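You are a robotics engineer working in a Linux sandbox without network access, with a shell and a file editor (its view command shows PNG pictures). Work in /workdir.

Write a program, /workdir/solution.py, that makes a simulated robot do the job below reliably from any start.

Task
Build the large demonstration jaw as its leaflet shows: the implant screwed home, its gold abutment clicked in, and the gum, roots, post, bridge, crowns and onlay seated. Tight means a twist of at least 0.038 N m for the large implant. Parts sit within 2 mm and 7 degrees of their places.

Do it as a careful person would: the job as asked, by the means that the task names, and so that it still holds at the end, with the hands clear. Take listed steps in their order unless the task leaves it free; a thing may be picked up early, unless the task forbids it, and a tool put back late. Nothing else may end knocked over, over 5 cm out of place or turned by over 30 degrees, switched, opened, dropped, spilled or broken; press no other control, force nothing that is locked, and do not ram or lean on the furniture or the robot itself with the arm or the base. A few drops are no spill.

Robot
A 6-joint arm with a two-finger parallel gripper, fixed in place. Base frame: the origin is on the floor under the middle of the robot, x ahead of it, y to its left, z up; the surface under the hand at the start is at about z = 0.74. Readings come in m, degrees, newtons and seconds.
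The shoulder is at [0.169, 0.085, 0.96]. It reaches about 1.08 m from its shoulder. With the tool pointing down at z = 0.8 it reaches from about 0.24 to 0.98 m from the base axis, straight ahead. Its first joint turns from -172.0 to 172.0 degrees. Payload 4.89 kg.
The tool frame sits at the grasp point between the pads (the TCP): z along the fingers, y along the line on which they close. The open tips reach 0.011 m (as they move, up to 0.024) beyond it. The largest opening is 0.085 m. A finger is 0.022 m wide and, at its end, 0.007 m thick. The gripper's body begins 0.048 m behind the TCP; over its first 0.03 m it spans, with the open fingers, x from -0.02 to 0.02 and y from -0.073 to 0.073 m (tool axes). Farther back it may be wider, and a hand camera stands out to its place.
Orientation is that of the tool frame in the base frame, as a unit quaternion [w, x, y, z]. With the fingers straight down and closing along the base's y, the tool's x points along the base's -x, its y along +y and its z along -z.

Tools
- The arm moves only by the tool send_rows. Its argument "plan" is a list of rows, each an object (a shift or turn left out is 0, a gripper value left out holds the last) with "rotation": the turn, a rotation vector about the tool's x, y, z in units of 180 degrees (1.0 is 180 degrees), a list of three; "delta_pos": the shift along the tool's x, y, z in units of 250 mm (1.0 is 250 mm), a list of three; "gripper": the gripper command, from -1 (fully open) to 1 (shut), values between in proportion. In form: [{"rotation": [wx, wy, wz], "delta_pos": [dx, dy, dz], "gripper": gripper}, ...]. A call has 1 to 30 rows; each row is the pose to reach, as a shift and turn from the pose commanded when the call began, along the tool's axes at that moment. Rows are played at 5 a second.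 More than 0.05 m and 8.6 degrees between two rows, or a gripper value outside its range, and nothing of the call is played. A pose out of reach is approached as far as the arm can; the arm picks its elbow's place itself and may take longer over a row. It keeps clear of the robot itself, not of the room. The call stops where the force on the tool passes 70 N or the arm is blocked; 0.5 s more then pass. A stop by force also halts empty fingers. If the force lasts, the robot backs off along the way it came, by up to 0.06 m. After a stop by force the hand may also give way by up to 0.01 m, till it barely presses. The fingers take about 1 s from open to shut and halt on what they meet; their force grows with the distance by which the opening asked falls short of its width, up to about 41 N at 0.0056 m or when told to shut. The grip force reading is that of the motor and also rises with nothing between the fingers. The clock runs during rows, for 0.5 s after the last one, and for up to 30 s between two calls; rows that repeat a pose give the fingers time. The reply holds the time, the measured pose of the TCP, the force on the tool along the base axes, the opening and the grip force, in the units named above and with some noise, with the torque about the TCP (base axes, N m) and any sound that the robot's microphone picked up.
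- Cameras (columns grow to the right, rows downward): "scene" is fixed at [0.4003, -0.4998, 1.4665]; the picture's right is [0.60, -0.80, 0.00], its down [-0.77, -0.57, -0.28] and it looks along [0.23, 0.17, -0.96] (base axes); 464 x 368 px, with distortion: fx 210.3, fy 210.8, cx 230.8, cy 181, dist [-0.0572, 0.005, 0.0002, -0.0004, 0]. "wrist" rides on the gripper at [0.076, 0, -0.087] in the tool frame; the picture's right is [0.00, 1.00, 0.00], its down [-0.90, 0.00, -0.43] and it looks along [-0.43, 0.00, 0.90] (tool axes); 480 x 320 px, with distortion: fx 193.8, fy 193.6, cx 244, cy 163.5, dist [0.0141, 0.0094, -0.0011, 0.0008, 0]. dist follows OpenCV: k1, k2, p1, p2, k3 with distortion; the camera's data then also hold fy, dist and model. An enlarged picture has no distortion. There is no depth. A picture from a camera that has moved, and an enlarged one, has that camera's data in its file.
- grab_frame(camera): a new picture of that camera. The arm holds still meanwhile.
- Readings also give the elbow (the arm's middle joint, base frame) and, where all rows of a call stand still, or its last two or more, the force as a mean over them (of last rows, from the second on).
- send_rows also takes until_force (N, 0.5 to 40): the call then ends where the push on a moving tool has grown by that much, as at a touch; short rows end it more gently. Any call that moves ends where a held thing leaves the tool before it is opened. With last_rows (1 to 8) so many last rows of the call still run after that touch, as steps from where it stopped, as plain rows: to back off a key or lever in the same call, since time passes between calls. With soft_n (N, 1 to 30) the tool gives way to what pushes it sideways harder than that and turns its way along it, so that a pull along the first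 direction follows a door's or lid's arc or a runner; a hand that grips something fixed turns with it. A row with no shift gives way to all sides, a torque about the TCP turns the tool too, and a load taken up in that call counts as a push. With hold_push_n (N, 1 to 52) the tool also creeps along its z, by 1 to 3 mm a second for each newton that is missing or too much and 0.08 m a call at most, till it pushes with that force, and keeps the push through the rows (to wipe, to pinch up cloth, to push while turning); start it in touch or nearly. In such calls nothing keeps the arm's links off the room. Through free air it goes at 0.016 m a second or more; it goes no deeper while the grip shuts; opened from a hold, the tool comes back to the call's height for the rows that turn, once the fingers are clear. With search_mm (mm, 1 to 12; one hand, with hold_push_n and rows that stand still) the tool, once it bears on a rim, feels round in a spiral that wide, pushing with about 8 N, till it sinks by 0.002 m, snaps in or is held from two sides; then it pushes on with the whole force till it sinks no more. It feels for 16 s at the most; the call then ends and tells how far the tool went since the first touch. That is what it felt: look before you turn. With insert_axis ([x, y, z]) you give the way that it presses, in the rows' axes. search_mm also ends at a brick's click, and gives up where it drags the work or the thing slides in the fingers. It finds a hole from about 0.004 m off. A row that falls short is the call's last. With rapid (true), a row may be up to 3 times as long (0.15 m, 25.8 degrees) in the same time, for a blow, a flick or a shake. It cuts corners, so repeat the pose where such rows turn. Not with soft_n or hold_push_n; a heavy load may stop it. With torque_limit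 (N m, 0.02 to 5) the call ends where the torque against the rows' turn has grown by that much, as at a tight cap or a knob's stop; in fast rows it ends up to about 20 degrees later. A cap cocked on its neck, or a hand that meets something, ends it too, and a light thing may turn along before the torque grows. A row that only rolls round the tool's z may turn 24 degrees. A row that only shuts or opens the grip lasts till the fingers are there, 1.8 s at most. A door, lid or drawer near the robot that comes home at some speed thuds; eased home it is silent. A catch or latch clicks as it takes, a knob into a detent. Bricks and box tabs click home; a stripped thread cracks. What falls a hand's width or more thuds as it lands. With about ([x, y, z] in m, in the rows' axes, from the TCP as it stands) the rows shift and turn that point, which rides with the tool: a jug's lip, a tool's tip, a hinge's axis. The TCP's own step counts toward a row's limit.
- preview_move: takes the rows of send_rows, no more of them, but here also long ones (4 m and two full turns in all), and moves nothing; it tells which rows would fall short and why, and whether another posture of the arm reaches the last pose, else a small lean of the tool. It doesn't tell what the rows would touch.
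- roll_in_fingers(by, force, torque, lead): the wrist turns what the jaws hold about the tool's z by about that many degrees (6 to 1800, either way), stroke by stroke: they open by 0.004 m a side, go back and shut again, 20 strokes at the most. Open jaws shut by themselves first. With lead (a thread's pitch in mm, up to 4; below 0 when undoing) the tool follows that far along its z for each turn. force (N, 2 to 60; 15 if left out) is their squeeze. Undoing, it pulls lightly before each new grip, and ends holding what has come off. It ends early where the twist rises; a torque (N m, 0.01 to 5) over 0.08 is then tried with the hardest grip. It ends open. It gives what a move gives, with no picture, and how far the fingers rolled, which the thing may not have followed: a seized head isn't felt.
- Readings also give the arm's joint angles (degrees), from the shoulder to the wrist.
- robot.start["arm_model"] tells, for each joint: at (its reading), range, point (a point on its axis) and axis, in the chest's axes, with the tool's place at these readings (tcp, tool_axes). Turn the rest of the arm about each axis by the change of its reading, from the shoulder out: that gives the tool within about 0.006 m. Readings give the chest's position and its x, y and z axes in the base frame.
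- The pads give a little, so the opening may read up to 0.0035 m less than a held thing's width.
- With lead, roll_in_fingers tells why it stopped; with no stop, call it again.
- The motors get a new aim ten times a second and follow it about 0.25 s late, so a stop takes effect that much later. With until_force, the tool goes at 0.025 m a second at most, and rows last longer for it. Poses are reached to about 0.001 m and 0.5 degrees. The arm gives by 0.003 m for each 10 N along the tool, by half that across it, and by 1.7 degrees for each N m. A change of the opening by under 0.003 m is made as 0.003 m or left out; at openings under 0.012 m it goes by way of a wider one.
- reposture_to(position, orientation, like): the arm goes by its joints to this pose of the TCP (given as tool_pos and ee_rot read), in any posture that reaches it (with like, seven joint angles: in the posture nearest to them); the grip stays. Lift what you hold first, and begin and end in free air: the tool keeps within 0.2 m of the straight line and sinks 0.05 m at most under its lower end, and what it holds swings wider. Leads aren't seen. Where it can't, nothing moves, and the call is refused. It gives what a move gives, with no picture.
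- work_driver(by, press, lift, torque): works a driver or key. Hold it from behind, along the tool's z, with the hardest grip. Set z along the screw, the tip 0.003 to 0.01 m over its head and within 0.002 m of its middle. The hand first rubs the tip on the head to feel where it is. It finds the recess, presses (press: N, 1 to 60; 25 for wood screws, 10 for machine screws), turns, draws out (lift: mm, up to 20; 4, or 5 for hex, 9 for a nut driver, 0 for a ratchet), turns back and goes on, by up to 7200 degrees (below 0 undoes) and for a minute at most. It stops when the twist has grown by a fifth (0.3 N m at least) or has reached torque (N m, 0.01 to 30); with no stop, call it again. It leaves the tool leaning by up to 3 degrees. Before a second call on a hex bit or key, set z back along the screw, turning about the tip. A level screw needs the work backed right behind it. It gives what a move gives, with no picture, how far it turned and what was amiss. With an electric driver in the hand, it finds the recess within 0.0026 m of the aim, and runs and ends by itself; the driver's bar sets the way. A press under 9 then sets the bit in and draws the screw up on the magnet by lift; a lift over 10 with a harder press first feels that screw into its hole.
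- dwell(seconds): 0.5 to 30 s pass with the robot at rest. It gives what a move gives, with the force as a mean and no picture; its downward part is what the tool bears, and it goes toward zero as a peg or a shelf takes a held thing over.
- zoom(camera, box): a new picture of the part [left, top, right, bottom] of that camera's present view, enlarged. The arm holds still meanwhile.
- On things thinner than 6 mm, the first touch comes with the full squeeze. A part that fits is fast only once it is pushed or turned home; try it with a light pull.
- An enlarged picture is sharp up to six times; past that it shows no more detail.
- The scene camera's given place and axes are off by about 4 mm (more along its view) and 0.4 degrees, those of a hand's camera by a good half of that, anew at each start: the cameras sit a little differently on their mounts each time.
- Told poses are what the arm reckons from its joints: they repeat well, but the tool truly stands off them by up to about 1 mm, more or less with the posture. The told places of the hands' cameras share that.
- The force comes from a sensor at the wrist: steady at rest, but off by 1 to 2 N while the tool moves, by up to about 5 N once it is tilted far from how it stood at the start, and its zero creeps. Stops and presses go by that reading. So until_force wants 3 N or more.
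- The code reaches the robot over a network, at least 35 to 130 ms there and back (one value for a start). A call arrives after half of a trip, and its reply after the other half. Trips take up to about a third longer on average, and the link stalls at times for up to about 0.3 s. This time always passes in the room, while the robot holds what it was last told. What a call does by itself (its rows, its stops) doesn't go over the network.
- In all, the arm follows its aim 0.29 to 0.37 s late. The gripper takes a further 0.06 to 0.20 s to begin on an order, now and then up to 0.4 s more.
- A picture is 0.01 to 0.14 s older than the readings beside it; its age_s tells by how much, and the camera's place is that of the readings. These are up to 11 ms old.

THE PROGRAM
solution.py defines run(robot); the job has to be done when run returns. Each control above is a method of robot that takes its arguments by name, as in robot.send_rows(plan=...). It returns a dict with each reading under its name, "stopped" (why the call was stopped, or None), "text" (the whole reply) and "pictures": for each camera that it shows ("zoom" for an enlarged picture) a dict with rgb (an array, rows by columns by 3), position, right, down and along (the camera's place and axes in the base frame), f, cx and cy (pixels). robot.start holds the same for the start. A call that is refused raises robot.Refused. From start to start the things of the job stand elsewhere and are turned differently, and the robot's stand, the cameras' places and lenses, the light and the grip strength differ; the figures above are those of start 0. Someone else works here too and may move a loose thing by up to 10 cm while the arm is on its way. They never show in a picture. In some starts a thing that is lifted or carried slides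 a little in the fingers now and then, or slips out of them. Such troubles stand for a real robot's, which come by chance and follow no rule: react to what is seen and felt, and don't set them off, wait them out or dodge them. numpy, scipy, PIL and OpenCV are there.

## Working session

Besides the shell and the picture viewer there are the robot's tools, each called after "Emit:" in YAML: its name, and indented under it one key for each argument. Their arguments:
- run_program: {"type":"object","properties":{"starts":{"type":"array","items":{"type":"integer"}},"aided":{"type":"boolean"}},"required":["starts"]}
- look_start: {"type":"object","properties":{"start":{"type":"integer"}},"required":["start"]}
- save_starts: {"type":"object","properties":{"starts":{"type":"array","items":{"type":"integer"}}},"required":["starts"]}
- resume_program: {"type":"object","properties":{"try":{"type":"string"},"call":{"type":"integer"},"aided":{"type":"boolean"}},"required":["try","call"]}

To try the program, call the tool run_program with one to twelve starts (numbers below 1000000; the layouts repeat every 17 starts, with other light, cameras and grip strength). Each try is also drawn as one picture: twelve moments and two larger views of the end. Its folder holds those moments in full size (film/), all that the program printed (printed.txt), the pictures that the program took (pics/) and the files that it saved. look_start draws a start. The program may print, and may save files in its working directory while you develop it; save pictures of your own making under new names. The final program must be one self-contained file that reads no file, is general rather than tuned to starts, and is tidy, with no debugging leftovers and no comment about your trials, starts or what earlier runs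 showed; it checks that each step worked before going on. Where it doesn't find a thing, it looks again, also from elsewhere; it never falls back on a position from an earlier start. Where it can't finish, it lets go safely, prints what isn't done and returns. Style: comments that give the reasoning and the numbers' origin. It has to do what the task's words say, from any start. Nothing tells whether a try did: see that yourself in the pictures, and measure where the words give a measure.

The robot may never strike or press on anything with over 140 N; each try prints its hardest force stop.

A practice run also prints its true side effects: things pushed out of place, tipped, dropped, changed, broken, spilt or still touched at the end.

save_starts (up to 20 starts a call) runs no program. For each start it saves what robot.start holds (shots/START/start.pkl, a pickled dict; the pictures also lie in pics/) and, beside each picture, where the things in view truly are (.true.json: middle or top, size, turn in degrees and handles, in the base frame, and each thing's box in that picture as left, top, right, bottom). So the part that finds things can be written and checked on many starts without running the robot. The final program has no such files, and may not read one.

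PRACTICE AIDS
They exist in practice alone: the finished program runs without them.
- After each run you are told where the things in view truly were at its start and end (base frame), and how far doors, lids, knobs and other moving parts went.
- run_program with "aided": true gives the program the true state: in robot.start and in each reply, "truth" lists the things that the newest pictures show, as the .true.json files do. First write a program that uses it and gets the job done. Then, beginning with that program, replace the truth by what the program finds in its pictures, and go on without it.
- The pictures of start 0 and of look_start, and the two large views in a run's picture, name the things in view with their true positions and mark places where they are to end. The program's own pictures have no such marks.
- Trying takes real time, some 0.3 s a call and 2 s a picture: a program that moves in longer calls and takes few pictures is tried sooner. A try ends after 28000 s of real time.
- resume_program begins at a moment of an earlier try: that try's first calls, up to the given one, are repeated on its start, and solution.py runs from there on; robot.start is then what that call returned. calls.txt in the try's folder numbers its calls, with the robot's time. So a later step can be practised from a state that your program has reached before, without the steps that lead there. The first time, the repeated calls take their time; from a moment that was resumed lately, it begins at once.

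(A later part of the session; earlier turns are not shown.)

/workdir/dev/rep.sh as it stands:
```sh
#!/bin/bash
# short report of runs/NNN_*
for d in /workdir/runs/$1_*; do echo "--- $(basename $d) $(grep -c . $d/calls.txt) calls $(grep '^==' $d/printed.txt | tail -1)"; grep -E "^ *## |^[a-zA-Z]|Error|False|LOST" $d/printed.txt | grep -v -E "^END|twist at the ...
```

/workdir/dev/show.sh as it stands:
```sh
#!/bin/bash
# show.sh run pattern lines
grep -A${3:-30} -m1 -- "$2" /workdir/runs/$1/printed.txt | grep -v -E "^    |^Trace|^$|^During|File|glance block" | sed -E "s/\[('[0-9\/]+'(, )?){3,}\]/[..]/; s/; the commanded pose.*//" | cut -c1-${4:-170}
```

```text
truly, at the start (base frame, m): demonstration jaw block middle [0.33, 0.675, 0.769], turned -49.0 degrees; gum strip middle [0.401, 0.764, 0.745], turned -42.0 degrees; hollow canine root middle [0.217, 0.771, 0.763], turned -131.0 degrees; premolar root middle [0.554, 0.69, 0.769], turned 92.0 degrees; molar root middle [0.254, 0.902, 0.769], turned -119.0 degrees; drilled molar middle [0.331, 0.896, 0.769], turned -163.0 degrees; molar onlay middle [0.36, 0.516, 0.779], turned -45.0 degrees; large bridge middle [0.089, 0.857, 0.753], turned 115.0 degrees; large pointed crown middle [0.206, 0.585, 0.756], turned -41.0 degrees; large implant crown middle [0.499, 0.781, 0.753], turned -17.0 degrees; large implant middle [0.438, 0.746, 0.753], turned 152.0 degrees; implant abutment middle [0.294, 0.583, 0.779], turned -45.0 degrees
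truly, at the end (base frame, m): demonstration jaw block middle [0.329, 0.675, 0.769], turned -48.0 degrees; gum strip middle [0.329, 0.675, 0.797], turned -48.0 degrees; drilled molar middle [0.374, 0.623, 0.79], turned -49.0 degrees; molar onlay middle [0.375, 0.623, 0.823], turned -50.0 degrees; large bridge middle [0.336, 0.667, 0.82], turned -47.0 degrees; large pointed crown middle [0.282, 0.728, 0.822], turned -47.0 degrees; large implant crown middle [0.299, 0.709, 0.821], turned -49.0 degrees; large implant middle [0.298, 0.709, 0.786], turned 63.0 degrees; root rack middle [0.244, 0.633, 0.758], turned -45.0 degrees; address label middle [0.153, 1.009, 0.815], turned -45.0 degrees; demonstration jaw leaflet middle [0.494, 0.99, 0.873], turned -47.0 degrees; label feeder middle [0.177, 1.033, 0.777], turned -45.0 degrees; blue mailer right inner wall middle [0.012, 0.95, 0.741], turned to 0.0 degrees (shut 90.0, open 0.0)
truly, parts that move: blue mailer right inner wall turns from 90 (shut) to 0 (open) degrees: 0 at the start, 0 to 0 on the way, 0 at the end; blue mailer right front ear turns from 90 (shut) to 0 (open) degrees: -0 at the start, -0 to -0 on the way, -0 at the end; blue mailer right wall top turns from 90 (shut) to 0 (open) degrees: 0 at the start, 0 to 0 on the way, 0 at the end; blue mailer right back ear turns from 90 (shut) to 0 (open) degrees: 0 at the start, 0 to 0 on the way, 0 at the end; blue mailer right outer wall turns from 90 (shut) to 0 (open) degrees: -0 at the start, -0 to -0 on the way, -0 at the end

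start 71: the program ran to its end; ended at 1069 s after 534 calls; force stops 0; side effects: none; picture: runs/031_start71/film.png
truly, at the start (base frame, m): demonstration jaw block middle [0.494, -0.52, 0.769], turned -94.0 degrees; gum strip middle [0.585, -0.525, 0.745], turned -90.0 degrees; hollow canine root middle [0.303, -0.54, 0.763], turned 174.0 degrees; premolar root middle [0.468, -0.702, 0.769], turned 140.0 degrees; molar root middle [0.304, -0.491, 0.769], turned 176.0 degrees; drilled molar middle [0.48, -0.275, 0.769], turned 10.0 degrees; core post middle [0.379, -0.404, 0.776], turned -91.0 degrees; molar onlay middle [0.371, -0.685, 0.779], turned -91.0 degrees; large bridge middle [0.544, -0.341, 0.753], turned 175.0 degrees; large pointed crown middle [0.545, -0.697, 0.756], turned 67.0 degrees; large implant crown middle [0.651, -0.625, 0.753], turned 101.0 degrees; large implant middle [0.299, -0.675, 0.747], turned 67.0 degrees; implant abutment middle [0.374, -0.591, 0.779], turned -91.0 degrees; root rack middle [0.376, -0.521, 0.758], turned -91.0 degrees
truly, at the end (base frame, m): demonstration jaw block middle [0.501, -0.489, 0.769], turned -94.0 degrees; gum strip middle [0.501, -0.489, 0.797], turned -94.0 degrees; hollow canine root middle [0.506, -0.419, 0.784], turned -94.0 degrees; molar onlay middle [0.496, -0.557, 0.823], turned -95.0 degrees; large bridge middle [0.5, -0.498, 0.82], turned -93.0 degrees; large pointed crown middle [0.506, -0.418, 0.822], turned -94.0 degrees; large implant crown middle [0.504, -0.443, 0.821], turned -95.0 degrees; large implant middle [0.504, -0.443, 0.786], turned 121.0 degrees; address label middle [0.572, -0.195, 0.815], turned -90.0 degrees; root rack middle [0.376,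 -0.521, 0.758], turned -91.0 degrees; label feeder middle [0.606, -0.195, 0.777], turned -90.0 degrees; demonstration jaw leaflet middle [0.819, -0.468, 0.873], turned -92.0 degrees
truly, parts that move: blue mailer right front ear turns from 90 (shut) to 0 (open) degrees: -0 at the start, -0 to -0 on the way, -0 at the end; blue mailer right outer wall turns from 90 (shut) to 0 (open) degrees: -0 at the start, -0 to -0 on the way, -0 at the end; blue mailer right wall top turns from 90 (shut) to 0 (open) degrees: 0 at the start, 0 to 0 on the way, 0 at the end; blue mailer right inner wall turns from 90 (shut) to 0 (open) degrees: 0 at the start, 0 to 0 on the way, 0 at the end; blue mailer right back ear turns from 90 (shut) to 0 (open) degrees: 0 at the start, 0 to 0 on the way, 0 at the end; blue mailer front wall turns from 90 (shut) to 0 (open) degrees: 0 at the start, 0 to 0 on the way, 0 at the end; blue mailer right lid wing turns from 90 (shut) to 0 (open) degrees: 0 at the start, 0 to 0 on the way, 0 at the end; blue mailer tuck flap turns from 90 (shut) to 0 (open) degrees: -0 at the start, -0 to -0 on the way, -0 at the end

start 72: the program ran to its end; ended at 1020 s after 474 calls; force stops 0; side effects: none; picture: runs/031_start72/film.png
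truly, at the start (base frame, m): demonstration jaw block middle [0.597, -0.449, 0.769], turned -92.0 degrees; gum strip middle [0.685, -0.475, 0.745], turned -90.0 degrees; hollow canine root middle [0.416, -0.665, 0.763], turned 166.0 degrees; premolar root middle [0.516, -0.501, 0.769], turned -154.0 degrees; molar root middle [0.478, -0.249, 0.769], turned -123.0 degrees; drilled molar middle [0.705, -0.293, 0.769], turned 179.0 degrees; core post middle [0.47, -0.358, 0.776], turned -90.0 degrees; molar onlay middle [0.47, -0.639, 0.779], turned -90.0 degrees; large bridge middle [0.58, -0.273, 0.753], turned 177.0 degrees; large pointed crown middle [0.748, -0.498, 0.756], turned 60.0 degrees; large implant crown middle [0.403, -0.564, 0.753], turned -81.0 degrees; large implant middle [0.551, -0.201, 0.747], turned 115.0 degrees; implant abutment middle [0.47, -0.546, 0.779], turned -90.0 degrees; address label middle [0.672, -0.145, 0.815], turned -90.0 degrees; root rack middle [0.47, -0.475, 0.758], turned -90.0 degrees; blue mailer right inner wall middle [0.53, -0.087, 0.741], turned to 0.0 degrees (shut 90.0, open 0.0)
truly, at the end (base frame, m): demonstration jaw block middle [0.598, -0.449, 0.769], turned -92.0 degrees; gum strip middle [0.597, -0.449, 0.797], turned -92.0 degrees; hollow canine root middle [0.6, -0.379, 0.784], turned -92.0 degrees; molar onlay middle [0.596, -0.518, 0.823], turned -93.0 degrees; large bridge middle [0.597, -0.458, 0.82], turned -91.0 degrees; large pointed crown middle [0.6, -0.379, 0.822], turned -92.0 degrees; large implant crown middle [0.599, -0.403, 0.821], turned -92.0 degrees; large implant middle [0.599, -0.403, 0.786], turned 92.0 degrees; root rack middle [0.47, -0.475, 0.758], turned -90.0 degrees; address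 label middle [0.672, -0.145, 0.815], turned -90.0 degrees; label feeder middle [0.706, -0.145, 0.777], turned -90.0 degrees; blue mailer right inner wall middle [0.53, -0.087, 0.741], turned to 0.0 degrees (shut 90.0, open 0.0); demonstration jaw leaflet middle [0.907, -0.421, 0.873], turned -95.0 degrees; blue mailer right wall top middle [0.53, -0.055, 0.741], turned to 0.0 degrees (shut 90.0, open 0.0); blue mailer right outer wall middle [0.53, -0.023, 0.741], turned to -0.0 degrees (shut 90.0, open 0.0); blue mailer right back ear middle [0.617, -0.016, 0.741], turned to 0.0 degrees (shut 90.0, open 0.0)
truly, parts that move: blue mailer right inner wall turns from 90 (shut) to 0 (open) degrees: 0 at the start, 0 to 0 on the way, 0 at the end; blue mailer right front ear turns from 90 (shut) to 0 (open) degrees: -0 at the start, -0 to -0 on the way, -0 at the end; blue mailer right outer wall turns from 90 (shut) to 0 (open) degrees: -0 at the start, -0 to -0 on the way, -0 at the end; blue mailer right wall top turns from 90 (shut) to 0 (open) degrees: 0 at the start, 0 to 0 on the way, 0 at the end; blue mailer right back ear turns from 90 (shut) to 0 (open) degrees: 0 at the start, 0 to 0 on the way, 0 at the end

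start 73: the program ran to its end; ended at 917 s after 455 calls; force stops 0; side effects: none; picture: runs/031_start73/film.png
truly, at the start (base frame, m): demonstration jaw block middle [0.588, -0.41, 0.769], turned -95.0 degrees; gum strip middle [0.685, -0.425, 0.745], turned -90.0 degrees; hollow canine root middle [0.514, -0.438, 0.763], turned -88.0 degrees; premolar root middle [0.406, -0.212, 0.769], turned 175.0 degrees; molar root middle [0.454, -0.157, 0.769], turned 90.0 degrees; drilled molar middle [0.734, -0.506, 0.769], turned 126.0 degrees; molar onlay middle [0.47, -0.589, 0.779], turned -90.0 degrees; large bridge middle [0.694, -0.227, 0.753], turned -140.0 degrees; large pointed crown middle [0.624, -0.62, 0.756], turned -160.0 degrees; large implant crown middle [0.41, -0.581, 0.753], turned 171.0 degrees; large implant middle [0.385, -0.302, 0.747], turned -179.0 degrees; implant abutment middle [0.47, -0.496, 0.779], turned -90.0 degrees; address label middle [0.672, -0.095, 0.815], turned -90.0 degrees; blue mailer right back ear middle [0.617, 0.034, 0.741], turned to 0.0 degrees (shut 90.0, open 0.0); blue mailer right lid wing middle [0.706, 0.047, 0.741], turned to 0.0 degrees (shut 90.0, open 0.0); blue mailer back wall middle [0.618, 0.14, 0.741], turned to -0.0 degrees (shut 90.0, open 0.0)
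truly, at the end (base frame, m): demonstration jaw block middle [0.588, -0.41, 0.769], turned -95.0 degrees; gum strip middle [0.588, -0.409, 0.797], turned -94.0 degrees; drilled molar middle [0.582, -0.477, 0.79], turned -94.0 degrees; molar onlay middle [0.582, -0.478, 0.823], turned -96.0 degrees; large bridge middle [0.587, -0.419, 0.82], turned -94.0 degrees; large pointed crown middle [0.594, -0.339, 0.822], turned -94.0 degrees; large implant crown middle [0.592, -0.364, 0.821], turned -95.0 degrees; large implant middle [0.592, -0.364, 0.786], turned 87.0 degrees; root rack middle [0.47, -0.425, 0.758], turned -90.0 degrees; address label middle [0.672, -0.095, 0.815], turned -90.0 degrees; label feeder middle [0.706, -0.095, 0.777], turned -90.0 degrees; blue mailer right inner wall middle [0.53, -0.037, 0.741], turned to 0.0 degrees (shut 90.0, open 0.0); blue mailer right wall top middle [0.53, -0.005, 0.741], turned to 0.0 degrees (shut 90.0, open 0.0); demonstration jaw leaflet middle [0.927, -0.348, 0.873], turned -101.0 degrees; blue mailer right outer wall middle [0.53, 0.027, 0.741], turned to -0.0 degrees (shut 90.0, open 0.0); blue mailer right back ear middle [0.617, 0.034, 0.741], turned to 0.0 degrees (shut 90.0, open 0.0)
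truly, parts that move: blue mailer right back ear turns from 90 (shut) to 0 (open) degrees: 0 at the start, 0 to 0 on the way, 0 at the end; blue mailer right lid wing turns from 90 (shut) to 0 (open) degrees: 0 at the start, 0 to 0 on the way, 0 at the end; blue mailer back wall turns from 90 (shut) to 0 (open) degrees: -0 at the start, -0 to -0 on the way, -0 at the end; blue mailer right outer wall turns from 90 (shut) to 0 (open) degrees: -0 at the start, -0 to -0 on the way, -0 at the end; blue mailer right wall top turns from 90 (shut) to 0 (open) degrees: 0 at the start, 0 to 0 on the way, 0 at the end; blue mailer right front ear turns from 90 (shut) to 0 (open) degrees: -0 at the start, -0 to -0 on the way, -0 at the end; blue mailer right inner wall turns from 90 (shut) to 0 (open) degrees: 0 at the start, 0 to 0 on the way, 0 at the end

start 74: the program ran to its end; ended at 1006 s after 522 calls; force stops 0; side effects: none; picture: runs/031_start74/film.png
truly, at the start (base frame, m): demonstration jaw block middle [0.63, -0.479, 0.769], turned -96.0 degrees; gum strip middle [0.735, -0.475, 0.745], turned -90.0 degrees; hollow canine root middle [0.574, -0.296, 0.763], turned 84.0 degrees; premolar root middle [0.752, -0.586, 0.769], turned -3.0 degrees; molar root middle [0.74, -0.337, 0.769], turned 19.0 degrees; drilled molar middle [0.635, -0.232, 0.769], turned 155.0 degrees; core post middle [0.51, -0.35, 0.776], turned -90.0 degrees; molar onlay middle [0.512, -0.632, 0.779], turned -90.0 degrees; large bridge middle [0.499, -0.18, 0.753], turned -89.0 degrees; large pointed crown middle [0.831, -0.502, 0.756], turned -120.0 degrees; large implant crown middle [0.796, -0.611, 0.753], turned 90.0 degrees; large implant middle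 [0.428, -0.339, 0.746], turned -148.0 degrees; implant abutment middle [0.511, -0.538, 0.779], turned -90.0 degrees; address label middle [0.722, -0.145, 0.815], turned -90.0 degrees; root rack middle [0.511, -0.467, 0.758], turned -90.0 degrees; blue mailer right inner wall middle [0.58, -0.087, 0.741], turned to 0.0 degrees (shut 90.0, open 0.0)
truly, at the end (base frame, m): demonstration jaw block middle [0.63, -0.479, 0.769], turned -96.0 degrees; gum strip middle [0.63, -0.479, 0.797], turned -96.0 degrees; hollow canine root middle [0.637, -0.41, 0.784], turned -96.0 degrees; molar onlay middle [0.622, -0.547, 0.823], turned -97.0 degrees; large bridge middle [0.628, -0.489, 0.82], turned -96.0 degrees; large pointed crown middle [0.638, -0.409, 0.822], turned -96.0 degrees; large implant crown middle [0.635, -0.434, 0.821], turned -97.0 degrees; large implant middle [0.635, -0.433, 0.786], turned 102.0 degrees; root rack middle [0.511, -0.467, 0.758], turned -90.0 degrees; address label middle [0.722, -0.145, 0.815], turned -90.0 degrees; label feeder middle [0.756, -0.145, 0.777], turned -90.0 degrees; blue mailer right inner wall middle [0.58, -0.087, 0.741], turned to 0.0 degrees (shut 90.0, open 0.0); demonstration jaw leaflet middle [0.975, -0.468, 0.873], turned -94.0 degrees
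truly, parts that move: blue mailer right inner wall turns from 90 (shut) to 0 (open) degrees: 0 at the start, 0 to 0 on the way, 0 at the end; blue mailer right outer wall turns from 90 (shut) to 0 (open) degrees: -0 at the start, -0 to -0 on the way, -0 at the end; blue mailer right wall top turns from 90 (shut) to 0 (open) degrees: 0 at the start, 0 to 0 on the way, 0 at the end; blue mailer right lid wing turns from 90 (shut) to 0 (open) degrees: 0 at the start, 0 to 0 on the way, 0 at the end; blue mailer right front ear turns from 90 (shut) to 0 (open) degrees: -0 at the start, -0 to -0 on the way, -0 at the end

start 75: the program ran to its end; ended at 893 s after 474 calls; force stops 0; side effects: none; picture: runs/031_start75/film.png
truly, at the start (base frame, m): demonstration jaw block middle [0.576, -0.44, 0.769], turned -88.0 degrees; gum strip middle [0.691, -0.418, 0.745], turned -89.0 degrees; hollow canine root middle [0.771, -0.42, 0.763], turned 167.0 degrees; premolar root middle [0.417, -0.486, 0.769], turned 53.0 degrees; molar root middle [0.415, -0.204, 0.769], turned -129.0 degrees; drilled molar middle [0.492, -0.186, 0.769], turned -152.0 degrees; core post middle [0.487, -0.363, 0.776], turned -91.0 degrees; molar onlay middle [0.481, -0.644, 0.779], turned -91.0 degrees; large bridge middle [0.587, -0.226, 0.753], turned 132.0 degrees; large pointed crown middle [0.757, -0.596, 0.756], turned 67.0 degrees; large implant crown middle [0.415, -0.667, 0.753], turned -161.0 degrees; large implant middle [0.695, -0.555, 0.747], turned 71.0 degrees; implant abutment middle [0.483, -0.551, 0.779], turned -91.0 degrees; root rack middle [0.485, -0.48, 0.758], turned -91.0 degrees
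truly, at the end (base frame, m): demonstration jaw block middle [0.575, -0.44, 0.769], turned -88.0 degrees; gum strip middle [0.575, -0.44, 0.797], turned -88.0 degrees; hollow canine root middle [0.573, -0.37, 0.784], turned 92.0 degrees; drilled molar middle [0.577, -0.508, 0.79], turned -87.0 degrees; molar onlay middle [0.577, -0.508, 0.823], turned -89.0 degrees; large bridge middle [0.575, -0.45, 0.82], turned -88.0 degrees; large pointed crown middle [0.573, -0.369, 0.822], turned -88.0 degrees; large implant crown middle [0.574, -0.394, 0.821], turned -89.0 degrees; large implant middle [0.574, -0.394, 0.786], turned 96.0 degrees; root rack middle [0.485, -0.48, 0.758], turned -91.0 degrees; address label middle [0.672, -0.145, 0.815], turned -90.0 degrees; label feeder middle [0.706, -0.145, 0.777], turned -90.0 degrees; blue mailer right inner wall middle [0.53, -0.087, 0.741], turned to 0.0 degrees (shut 90.0, open 0.0); blue mailer right wall top middle [0.53, -0.055, 0.741], turned to 0.0 degrees (shut 90.0, open 0.0); blue mailer right outer wall middle [0.53, -0.023, 0.741], turned to -0.0 degrees (shut 90.0, open 0.0); blue mailer right back ear middle [0.617, -0.016, 0.741], turned to 0.0 degrees (shut 90.0, open 0.0)
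truly, parts that move: blue mailer right front ear turns from 90 (shut) to 0 (open) degrees: -0 at the start, -0 to -0 on the way, -0 at the end; blue mailer right outer wall turns from 90 (shut) to 0 (open) degrees: -0 at the start, -0 to -0 on the way, -0 at the end; blue mailer front wall turns from 90 (shut) to 0 (open) degrees: 0 at the start, 0 to 0 on the way, 0 at the end; blue mailer right inner wall turns from 90 (shut) to 0 (open) degrees: 0 at the start, 0 to 0 on the way, 0 at the end; blue mailer right wall top turns from 90 (shut) to 0 (open) degrees: 0 at the start, 0 to 0 on the way, 0 at the end; blue mailer right back ear turns from 90 (shut) to 0 (open) degrees: 0 at the start, 0 to 0 on the way, 0 at the end; blue mailer right lid wing turns from 90 (shut) to 0 (open) degrees: 0 at the start, 0 to 0 on the way, 0 at the end

start 79: the program ran to its end; ended at 1029 s after 497 calls; force stops 0; side effects: none; picture: runs/031_start79/film.png
truly, at the start (base frame, m): demonstration jaw block middle [0.597, -0.416, 0.769], turned -91.0 degrees; gum strip middle [0.697, -0.395, 0.745], turned -87.0 degrees; hollow canine root middle [0.734, -0.421, 0.751], turned 167.0 degrees; premolar root middle [0.413, -0.481, 0.769], turned -177.0 degrees; molar root middle [0.598, -0.192, 0.769], turned 91.0 degrees; drilled molar middle [0.594, -0.244, 0.769], turned 57.0 degrees; core post middle [0.51, -0.232, 0.776], turned -90.0 degrees; molar onlay middle [0.512, -0.514, 0.779], turned -90.0 degrees; large bridge middle [0.668, -0.209, 0.753], turned -84.0 degrees; large pointed crown middle [0.764, -0.437, 0.756], turned 134.0 degrees; large implant crown middle [0.425, -0.307, 0.753], turned 30.0 degrees; large implant middle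 [0.445, -0.538, 0.747], turned -161.0 degrees; implant abutment middle [0.511, -0.42, 0.779], turned -90.0 degrees; root rack middle [0.511, -0.35, 0.758], turned -90.0 degrees; address label middle [0.672, -0.045, 0.815], turned -90.0 degrees; blue mailer right inner wall middle [0.53, 0.013, 0.741], turned to 0.0 degrees (shut 90.0, open 0.0)
truly, at the end (base frame, m): demonstration jaw block middle [0.597, -0.416, 0.769], turned -91.0 degrees; gum strip middle [0.597, -0.416, 0.797], turned -91.0 degrees; hollow canine root middle [0.598, -0.346, 0.784], turned -91.0 degrees; molar onlay middle [0.595, -0.484, 0.823], turned -93.0 degrees; large bridge middle [0.597, -0.426, 0.82], turned -91.0 degrees; large pointed crown middle [0.599, -0.346, 0.822], turned -90.0 degrees; large implant crown middle [0.598, -0.37, 0.821], turned -92.0 degrees; large implant middle [0.598, -0.37, 0.786], turned 122.0 degrees; root rack middle [0.511, -0.35, 0.758], turned -90.0 degrees; address label middle [0.672, -0.045, 0.815], turned -90.0 degrees; label feeder middle [0.706, -0.045, 0.777], turned -90.0 degrees; demonstration jaw leaflet middle [0.914, -0.352, 0.873], turned -95.0 degrees; blue mailer right inner wall middle [0.53, 0.013, 0.741], turned to 0.0 degrees (shut 90.0, open 0.0); blue mailer right wall top middle [0.53, 0.045, 0.741], turned to 0.0 degrees (shut 90.0, open 0.0)
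truly, parts that move: blue mailer right inner wall turns from 90 (shut) to 0 (open) degrees: 0 at the start, 0 to 0 on the way, 0 at the end; blue mailer right wall top turns from 90 (shut) to 0 (open) degrees: 0 at the start, 0 to 0 on the way, 0 at the end; blue mailer right front ear turns from 90 (shut) to 0 (open) degrees: -0 at the start, -0 to -0 on the way, -0 at the end; blue mailer right back ear turns from 90 (shut) to 0 (open) degrees: 0 at the start, 0 to 0 on the way, 0 at the end; blue mailer right lid wing turns from 90 (shut) to 0 (open) degrees: 0 at the start, 0 to 0 on the way, 0 at the end

start 80: the program ran to its end; ended at 806 s after 455 calls; force stops 0; side effects: none; picture: runs/031_start80/film.png
truly, at the start (base frame, m): demonstration jaw block middle [0.518, -0.554, 0.769], turned -97.0 degrees; gum strip middle [0.632, -0.57, 0.745], turned -87.0 degrees; hollow canine root middle [0.469, -0.767, 0.763], turned -174.0 degrees; premolar root middle [0.371, -0.628, 0.769], turned -168.0 degrees; molar root middle [0.357, -0.71, 0.769], turned -2.0 degrees; drilled molar middle [0.419, -0.598, 0.774], turned -90.0 degrees; core post middle [0.42, -0.458, 0.776], turned -90.0 degrees; molar onlay middle [0.419, -0.739, 0.779], turned -90.0 degrees; large bridge middle [0.616, -0.382, 0.753], turned -33.0 degrees; large pointed crown middle [0.346, -0.479, 0.756], turned 99.0 degrees; large implant crown middle [0.355, -0.79, 0.753], turned 21.0 degrees; large implant middle [0.664, -0.753, 0.747], turned 35.0 degrees; blue mailer right front ear middle [0.393, -0.116, 0.741], turned to -0.0 degrees (shut 90.0, open 0.0); blue mailer right inner wall middle [0.48, -0.187, 0.741], turned to 0.0 degrees (shut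 90.0, open 0.0); blue mailer right wall top middle [0.48, -0.155, 0.741], turned to 0.0 degrees (shut 90.0, open 0.0); blue mailer right outer wall middle [0.48, -0.123, 0.741], turned to -0.0 degrees (shut 90.0, open 0.0)
truly, at the end (base frame, m): demonstration jaw block middle [0.517, -0.554, 0.769], turned -97.0 degrees; gum strip middle [0.518, -0.554, 0.797], turned -97.0 degrees; hollow canine root middle [0.526, -0.484, 0.784], turned 83.0 degrees; molar onlay middle [0.509, -0.621, 0.823], turned -98.0 degrees; large bridge middle [0.516, -0.563, 0.82], turned -96.0 degrees; large pointed crown middle [0.526, -0.484, 0.822], turned -96.0 degrees; large implant crown middle [0.524, -0.508, 0.821], turned -98.0 degrees; large implant middle [0.523, -0.508, 0.786], turned 86.0 degrees; root rack middle [0.42, -0.575, 0.758], turned -90.0 degrees; address label middle [0.622, -0.245, 0.815], turned -90.0 degrees; label feeder middle [0.656, -0.245, 0.777], turned -90.0 degrees; blue mailer right inner wall middle [0.48, -0.187, 0.741], turned to 0.0 degrees (shut 90.0, open 0.0); demonstration jaw leaflet middle [0.824, -0.553, 0.873], turned -92.0 degrees; blue mailer right wall top middle [0.48, -0.155, 0.741], turned to 0.0 degrees (shut 90.0, open 0.0); blue mailer right outer wall middle [0.48, -0.123, 0.741], turned to -0.0 degrees (shut 90.0, open 0.0); blue mailer right back ear middle [0.567, -0.116, 0.741], turned to 0.0 degrees (shut 90.0, open 0.0)
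truly, parts that move: blue mailer right front ear turns from 90 (shut) to 0 (open) degrees: -0 at the start, -0 to -0 on the way, -0 at the end; blue mailer right inner wall turns from 90 (shut) to 0 (open) degrees: 0 at the start, 0 to 0 on the way, 0 at the end; blue mailer right wall top turns from 90 (shut) to 0 (open) degrees: 0 at the start, 0 to 0 on the way, 0 at the end; blue mailer right outer wall turns from 90 (shut) to 0 (open) degrees: -0 at the start, -0 to -0 on the way, -0 at the end; blue mailer right lid wing turns from 90 (shut) to 0 (open) degrees: 0 at the start, 0 to 0 on the way, 0 at the end; blue mailer right back ear turns from 90 (shut) to 0 (open) degrees: 0 at the start, 0 to 0 on the way, 0 at the end

start 83: the program ran to its end; ended at 1702 s after 955 calls; force stops 0; side effects: none; picture: runs/031_start83/film.png
truly, at the start (base frame, m): demonstration jaw block middle [0.581, -0.514, 0.769], turned -91.0 degrees; gum strip middle [0.694, -0.594, 0.745], turned -102.0 degrees; hollow canine root middle [0.75, -0.427, 0.763], turned -164.0 degrees; premolar root middle [0.512, -0.555, 0.769], turned -161.0 degrees; molar root middle [0.413, -0.529, 0.769], turned -67.0 degrees; drilled molar middle [0.395, -0.637, 0.769], turned 62.0 degrees; core post middle [0.47, -0.408, 0.776], turned -90.0 degrees; molar onlay middle [0.47, -0.689, 0.779], turned -90.0 degrees; large bridge middle [0.457, -0.261, 0.753], turned -36.0 degrees; large pointed crown middle [0.54, -0.71, 0.756], turned 106.0 degrees; large implant crown middle [0.453, -0.744, 0.753], turned -70.0 degrees; large implant middle [0.731, -0.575, 0.753], turned -7.0 degrees; implant abutment middle [0.47, -0.596, 0.779], turned -90.0 degrees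; address label middle [0.672, -0.195, 0.815], turned -90.0 degrees; blue mailer right outer wall middle [0.53, -0.073, 0.741], turned to -0.0 degrees (shut 90.0, open 0.0); blue mailer right back ear middle [0.617, -0.066, 0.741], turned to 0.0 degrees (shut 90.0, open 0.0)
truly, at the end (base frame, m): demonstration jaw block middle [0.567, -0.521, 0.769], turned -85.0 degrees; gum strip middle [0.566, -0.521, 0.797], turned -85.0 degrees; hollow canine root middle [0.561, -0.451, 0.784], turned 95.0 degrees; drilled molar middle [0.573, -0.589, 0.79], turned -85.0 degrees; molar onlay middle [0.573, -0.589, 0.823], turned -87.0 degrees; large bridge middle [0.568, -0.53, 0.82], turned -85.0 degrees; large pointed crown middle [0.56, -0.451, 0.822], turned -125.0 degrees; large implant crown middle [0.563, -0.475, 0.821], turned -135.0 degrees; large implant middle [0.562, -0.475, 0.786], turned 95.0 degrees; root rack middle [0.47, -0.525, 0.758], turned -90.0 degrees; address label middle [0.672, -0.195, 0.815], turned -90.0 degrees; label feeder middle [0.706, -0.195, 0.777], turned -90.0 degrees; blue mailer right inner wall middle [0.53, -0.137, 0.741], turned to 0.0 degrees (shut 90.0, open 0.0); blue mailer right wall top middle [0.53, -0.105, 0.741], turned to 0.0 degrees (shut 90.0, open 0.0); demonstration jaw leaflet middle [0.918, -0.441, 0.873], turned -88.0 degrees; blue mailer right outer wall middle [0.53, -0.073, 0.741], turned to -0.0 degrees (shut 90.0, open 0.0)
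truly, parts that move: blue mailer right outer wall turns from 90 (shut) to 0 (open) degrees: -0 at the start, -0 to -0 on the way, -0 at the end; blue mailer right back ear turns from 90 (shut) to 0 (open) degrees: 0 at the start, 0 to 0 on the way, 0 at the end; blue mailer right front ear turns from 90 (shut) to 0 (open) degrees: -0 at the start, -0 to -0 on the way, -0 at the end; blue mailer right wall top turns from 90 (shut) to 0 (open) degrees: 0 at the start, 0 to 0 on the way, 0 at the end; blue mailer right inner wall turns from 90 (shut) to 0 (open) degrees: 0 at the start, 0 to 0 on the way, 0 at the end; blue mailer front wall turns from 90 (shut) to 0 (open) degrees: 0 at the start, 0 to 0 on the way, 0 at the end; blue mailer back wall turns from 90 (shut) to 0 (open) degrees: -0 at the start, -0 to -0 on the way, -0 at the end; blue mailer right lid wing turns from 90 (shut) to 0 (open) degrees: 0 at the start, 0 to 0 on the way, 0 at the end
```

```bash
cd /workdir/dev; ./rep.sh 031 170 8; echo; ls /workdir/runs/031_start68 | grep -v '^v' ; tail -5 /workdir/runs/031_start68/calls.txt | cut -c1-250; tail -c 600 /workdir/runs/031_start68/printed.txt; tail -3 /workdir/runs/031_start68/replies.txt
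```

```text
--- 031_start67 566 calls == implant crown True call 564 t 1189 real 1687
   ## MOVED drilled molar [-59. -17. -15.] tilt 82 call 156
 inspect drilled molar ['5/5', '5/6', '22/22', '20/20', '23/24', '21/22'] LOST
drilled molar: the drilled molar is not where it was thought to be
The jaw is built.
--- 031_start68 346 calls == molar root True call 345 t 685 real 849
   ## MOVED demonstration jaw block [-24.  79.   0.] tilt 0 call 95
  sight block ['3'] False
implant: the block has moved
--- 031_start69 437 calls == implant crown True call 435 t 929 real 1823
The jaw is built.
--- 031_start70 533 calls == implant crown True call 531 t 1093 real 1522
The jaw is built.
--- 031_start71 534 calls == implant crown True call 532 t 1065 real 1766
   ## MOVED demonstration jaw block [ 7. 30.  0.] tilt 0 call 74
  sight block ['5'] False
implant: the block has moved
The jaw is built.
--- 031_start72 474 calls == implant crown True call 472 t 1011 real 1393
The jaw is built.
--- 031_start73 455 calls == implant crown True call 453 t 909 real 1229
The jaw is built.
--- 031_start74 522 calls == implant crown True call 520 t 1001 real 1696
The jaw is built.
--- 031_start75 474 calls == implant crown True call 472 t 883 real 1109
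The jaw is built.
--- 031_start79 497 calls == implant crown True call 495 t 1024 real 1645
The jaw is built.
--- 031_start80 455 calls == implant crown True call 453 t 797 real 1093
The jaw is built.
--- 031_start83 955 calls == pointed crown False call 953 t 1698 real 2594
onlay: it slipped out of the fingers
  lower False [ 1.5 -2.1 56.1] short 0.0 [-0.8 -4.6  0. ] call 520
onlay: the onlay could not be put down
  lower False [ 0.6 -6.4  6.9] short 0.0 [-1.5 -3.4 -0.6] call 567
pointed crown: the fingers met something beside the pointed crown
pointed crown: the fingers met something beside the pointed crown
pointed crown: the fingers met something beside the pointed crown
pointed crown: the fingers met something beside the pointed crown

calls.txt
film
film.png
pics
printed.txt
replies.txt
solution.py
sweep2.pkl
342 683.4 s send_rows
343 683.5 s zoom
344 685.2 s send_rows
345 685.4 s zoom
346 688.8 s send_rows
5
  sight rack ['60'] [ 0.1 -0.1  0. ]
 inspect molar root ['62/62'] [-109.4  -78.    34.6] err [-0.4 -0.6  0.5] yaw 0 tilt 0/0 call 324
  glance molar root ['53'] [ 0.3 -0.2  0. ] 0.06
  hold 25.5 of 26.2 lean 0 call 329
  glance block ['64'] [-0.1 -0.1  0. ] 0.02
  in hand ['48/61'] [-0.1  0.1  3.1] [ 0. -0. -0.] err [ 0.  -0.8 -0.1] yaw -0 tilt 0/0
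  lower True [-0.5  0.9  1.8] short 2.0 [ 0.  -0.2  0. ] call 336
  sight block ['62'] [0.4 0.3 0. ]
 inspect molar root ['62/62'] seat [-0.3  0.5  0.2] 0.7 err [-0.6 -0.8  0.7] yaw -0 tilt 0/1 call 345
== molar root True call 345 t 685 real 849
342 send_rows 4 {} [ 406.7 -595.3  850.9] F [0.4, -0.6, 0.1] M [0.09, 0.07, 0.01] w 85.1 
344 send_rows 4 {} [ 497.6 -527.   850.4] F [-0.5, -0.8, 0.3] M [0.07, -0.08, -0.01] w 85.1 
346 send_rows 11 {} [ 492.1 -855.   840.1] F [-0.3, 0.3, -0.5] M [-0.07, -0.04, 0.01] w 85.1 
```

```bash
cd /workdir/dev; free -m; cat /sys/fs/cgroup/memory.max /sys/fs/cgroup/memory.peak 2>/dev/null; cat /sys/fs/cgroup/memory.events 2>/dev/null; ls -la --time-style=full-iso /workdir/runs/031_start68 | grep -v ' v0' ; ls -la --time-style=full-iso /workdir/runs/031_start68/pics | tail -3;  ls -la --time-style=full-iso /workdir/runs/031_start*/printed.txt; df -h /workdir | tail -1; du -sh /workdir/runs
```

```text
               total        used        free      shared  buff/cache   available
Mem:            3984         313        3736          13         116        3671
Swap:              0           0           0
total 9644
drwxr-xr-x   4 agent agent    4096 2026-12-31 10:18:45.574115949 +0000 .
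drwxr-xr-x 121 agent agent    4096 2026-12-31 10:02:33.824648795 +0000 ..
-rw-r--r--   1 agent agent    6775 1970-01-01 00:00:00.000000000 +0000 calls.txt
drwxr-xr-x   2 agent agent    4096 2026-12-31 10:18:44.394115899 +0000 film
-rw-r--r--   1 agent agent  938800 1970-01-01 00:00:00.000000000 +0000 film.png
drwxr-xr-x   2 agent agent   12288 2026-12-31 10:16:19.648698630 +0000 pics
-rw-r--r--   1 agent agent    5503 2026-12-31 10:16:21.030109852 +0000 printed.txt
-rw-r--r--   1 agent agent   20376 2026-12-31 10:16:26.674110090 +0000 replies.txt
-rw-r--r--   1 agent agent  106865 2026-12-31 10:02:10.444640002 +0000 solution.py
-rw-r--r--   1 agent agent 4866116 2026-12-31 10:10:11.454094264 +0000 sweep2.pkl
-rw-r--r-- 1 agent agent 201453 1970-01-01 00:00:00.000000000 +0000 381_zoom.png
-rw-r--r-- 1 agent agent    200 1970-01-01 00:00:00.000000000 +0000 383_zoom.json
-rw-r--r-- 1 agent agent 202842 1970-01-01 00:00:00.000000000 +0000 383_zoom.png
-rw-r--r-- 1 agent agent 13619 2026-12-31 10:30:44.922146290 +0000 /workdir/runs/031_start67/printed.txt
-rw-r--r-- 1 agent agent  5503 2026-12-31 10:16:21.030109852 +0000 /workdir/runs/031_start68/printed.txt
-rw-r--r-- 1 agent agent 11807 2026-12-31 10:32:50.002151566 +0000 /workdir/runs/031_start69/printed.txt
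-rw-r--r-- 1 agent agent 13282 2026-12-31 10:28:02.130139424 +0000 /workdir/runs/031_start70/printed.txt
-rw-r--r-- 1 agent agent 13180 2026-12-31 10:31:39.830148606 +0000 /workdir/runs/031_start71/printed.txt
-rw-r--r-- 1 agent agent 12456 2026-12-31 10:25:42.854133549 +0000 /workdir/runs/031_start72/printed.txt
-rw-r--r-- 1 agent agent 12028 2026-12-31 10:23:10.306127115 +0000 /workdir/runs/031_start73/printed.txt
-rw-r--r-- 1 agent agent 13612 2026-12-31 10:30:55.282146727 +0000 /workdir/runs/031_start74/printed.txt
-rw-r--r-- 1 agent agent 12424 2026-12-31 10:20:44.738120975 +0000 /workdir/runs/031_start75/printed.txt
-rw-r--r-- 1 agent agent 13249 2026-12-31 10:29:52.642144085 +0000 /workdir/runs/031_start79/printed.txt
-rw-r--r-- 1 agent agent 12073 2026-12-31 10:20:40.330120789 +0000 /workdir/runs/031_start80/printed.txt
-rw-r--r-- 1 agent agent 14758 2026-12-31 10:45:29.418183596 +0000 /workdir/runs/031_start83/printed.txt
/dev/vda        252G  8.2G   73G  11% /
6.6G	/workdir/runs
```

```bash
cd /workdir/dev; ./show.sh 031_start83 "== implant crown True" 110 190
```

```text
== implant crown True call 385 t 751 real 1130
 inspect onlay ['73/77', '48/50'] [ 179.1 -107.8   39.3] err [ 0.7 -0.2  0.4] yaw 2 tilt 0/0 call 391
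  glance onlay ['80'] [ 0.1  0.5 -0. ] 0.11
  hold 30.7 of 32.3 lean 0 call 396
onlay: it slipped out of the fingers
survey 435 #2 mount [-0.4  2.3 -4.2] []
 inspect onlay [..] [ 186.7 -105.1   46.6] err [ 0.5 -0.4 -0.3] yaw 2 tilt 30/27 call 441
  plan onlay (array([-76. , 136.9,   0. ]), '0') 0s
  glance onlay ['81'] [-0.3 -0.5  0. ] 0.92
  hold 30.7 of 30.9 lean 0 call 447
  in hand ['42/45'] [ 3.6  0.4 -1.3] [ -0.  -36.5  -0. ] err [1.5 0.9 4. ] yaw -2 tilt 7/36
  lower False [ 1.5 -2.1 56.1] short 0.0 [-0.8 -4.6  0. ] call 520
onlay: the onlay could not be put down
  in hand ['61/61'] [0.2 0.1 0.1] [ 0.  -0.4 -0.1] err [0.9 0.1 4.5] yaw -3 tilt 9/27
  lower False [ 0.6 -6.4  6.9] short 0.0 [-1.5 -3.4 -0.6] call 567
survey 607 #3 mount [-0.4  2.3 -4.2] []
 inspect onlay ['60/69', '46/50'] [ 161.7 -111.    44.5] err [ 1.4 -0.6  0.6] yaw 2 tilt 19/16 call 613
  glance onlay ['77'] [-0.3  0.2  0. ] 0.44
  hold 31.3 of 32.3 lean 16 call 618
  in hand ['68/73'] [ 0.2  0.1 -0.5] [-0.1 -2.2  0.1] err [0.7 0.1 1.5] yaw 2 tilt 3/2
  lower True [0.2 0.1 0.9] short 0.0 [-1.6 -0.3  1.5] call 625
  sight block ['54'] [-0.3 -0.1  0. ]
 inspect onlay ['72/75', '47/47'] seat [ 0.5 -0.3 -0.1] 1.7 err [ 0.5 -0.3  0.3] yaw 3 tilt 0/1 call 634
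== onlay True call 634 t 1196 real 2147
 inspect bridge ['65/65', '19/21'] seat [-0.4  0.2  0.2] 0.5 err [ 0.8  0.7 -0.3] yaw -0 tilt 0/0 call 640
== bridge True call 640 t 1203 real 2152
 inspect pointed crown ['82/77', '45/45'] seat [ 0.2 -2.3 -0.5] 37.9 err [1.1 0.2 0.4] yaw 2 tilt 1/1 call 646
  glance pointed crown ['83'] [-0.4 -0.6  0. ] 1.83
  hold 38.3 of 25.0 lean 1 call 652
pointed crown: the fingers met something beside the pointed crown
survey 689 #4 mount [-0.4  2.3 -4.2] []
 inspect pointed crown ['74/75', '55/57'] seat [-0.8 -2.2 -0.7] 40.6 err [0.5 0.7 0.2] yaw -0 tilt 1/2 call 695
  glance pointed crown ['82'] [ 0.1 -1.3  0. ] 0.02
  hold 38.3 of 25.0 lean 2 call 701
pointed crown: the fingers met something beside the pointed crown
survey 738 #5 mount [-0.4  2.3 -4.2] []
 inspect pointed crown ['75/76', '53/55'] seat [-0.6 -2.3 -0.5] 41.0 err [0.5 0.6 0.4] yaw -1 tilt 1/2 call 744
  glance pointed crown ['83'] [ 0.2 -0.8  0. ] 0.22
  hold 38.9 of 25.0 lean 2 call 750
pointed crown: the fingers met something beside the pointed crown
survey 787 #6 mount [-0.4  2.3 -4.2] []
 inspect pointed crown ['74/74', '55/57'] seat [-1.2 -2.4 -0.5] 41.0 err [0.5 0.9 0.4] yaw -1 tilt 1/2 call 793
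  glance pointed crown ['82'] [ 0.3 -1.4  0. ] 0.29
  hold 38.3 of 25.0 lean 2 call 799
pointed crown: the fingers met something beside the pointed crown
survey 836 #7 mount [-0.4  2.3 -4.2] []
 inspect pointed crown ['74/74', '54/56'] seat [-0.7 -2.5 -0.6] 41.3 err [-0.6  0.8  0.3] yaw -1 tilt 1/2 call 842
  glance pointed crown ['83'] [ 0.3 -1.2  0. ] 0.41
  hold 38.3 of 25.0 lean 2 call 848
pointed crown: the fingers met something beside the pointed crown
survey 885 #8 mount [-0.4  2.3 -4.2] []
 inspect pointed crown ['72/72', '54/56'] seat [-0.8 -2.4 -0.2] 41.1 err [-0.4  0.8  0.7] yaw -1 tilt 1/2 call 891
  glance pointed crown ['83'] [ 0.3 -1.   0. ] 0.25
  hold 38.0 of 25.0 lean 2 call 902
pointed crown: the fingers met something beside the pointed crown
survey 939 #9 mount [-0.4  2.3 -4.2] []
 inspect pointed crown ['76/77', '50/54'] seat [-0.7 -2.5 -0.5] 40.8 err [-0.5  0.8  0.4] yaw -1 tilt 1/2 call 945
  glance pointed crown ['84'] [ 0.4 -1.   0. ] 0.21
  hold 38.9 of 25.0 lean 2 call 953
pointed crown: the fingers met something beside the pointed crown
== pointed crown False call 953 t 1698 real 2594
Stopped: the pointed crown could not be seated. Not done: pointed crown
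END implant [-0.4 -1.   0. ] -180.0 0
END gum [-0.1 -1.  -0.1] 0.0 0
END canine root [-0.3  0.1 -0.5] -180.0 1
END premolar root [-1.   0.  -1.1] 0.0 0
END molar root [-0.4 -0.1 -1.1] -180.0 0
END drilled molar [-0.6  0.4 -1. ] 0.0 0
END post [-0.3 -0.9 -0.7] -44.0 1
END abutment [-0.4 -1.  -1.4] -4.0 0
END bridge [-0.5  0.   0.1] 0.0 0
END pointed crown [-0.4 -1.9 -1.3] -40.0 1
END implant crown [-0.3 -0.2 -0.4] -50.0 0
END onlay [-0.7 -0.  -0.8] -2.0 0
```

View /workdir/runs/031_start83/film.png

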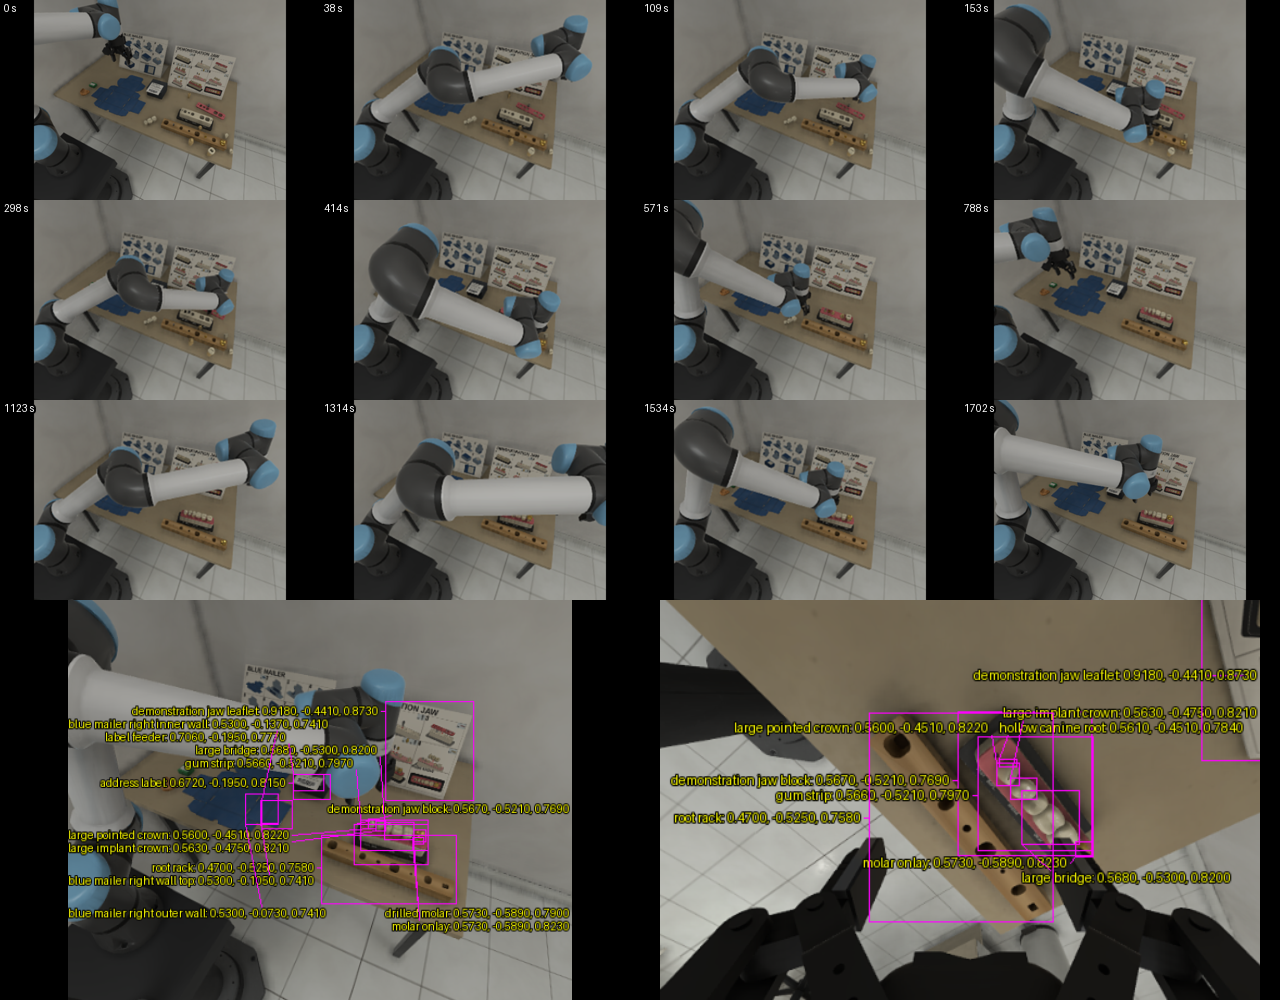

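```bash
cd /workdir/runs/031_start83; python - <<'E'
import cv2,numpy as np
a=[cv2.imread(f) for f in ('v073_glance_onlay.jpg','v075_glance_onlay.jpg','v076_held_onlay.jpg','v077_held_onlay.jpg','v081_held_onlay.jpg')]
a.append(a[0]*0)
cv2.imwrite('/workdir/m1.png',np.vstack([np.hstack(a[:3]),np.hstack(a[3:])]))
E
```

```text
(no output)
```

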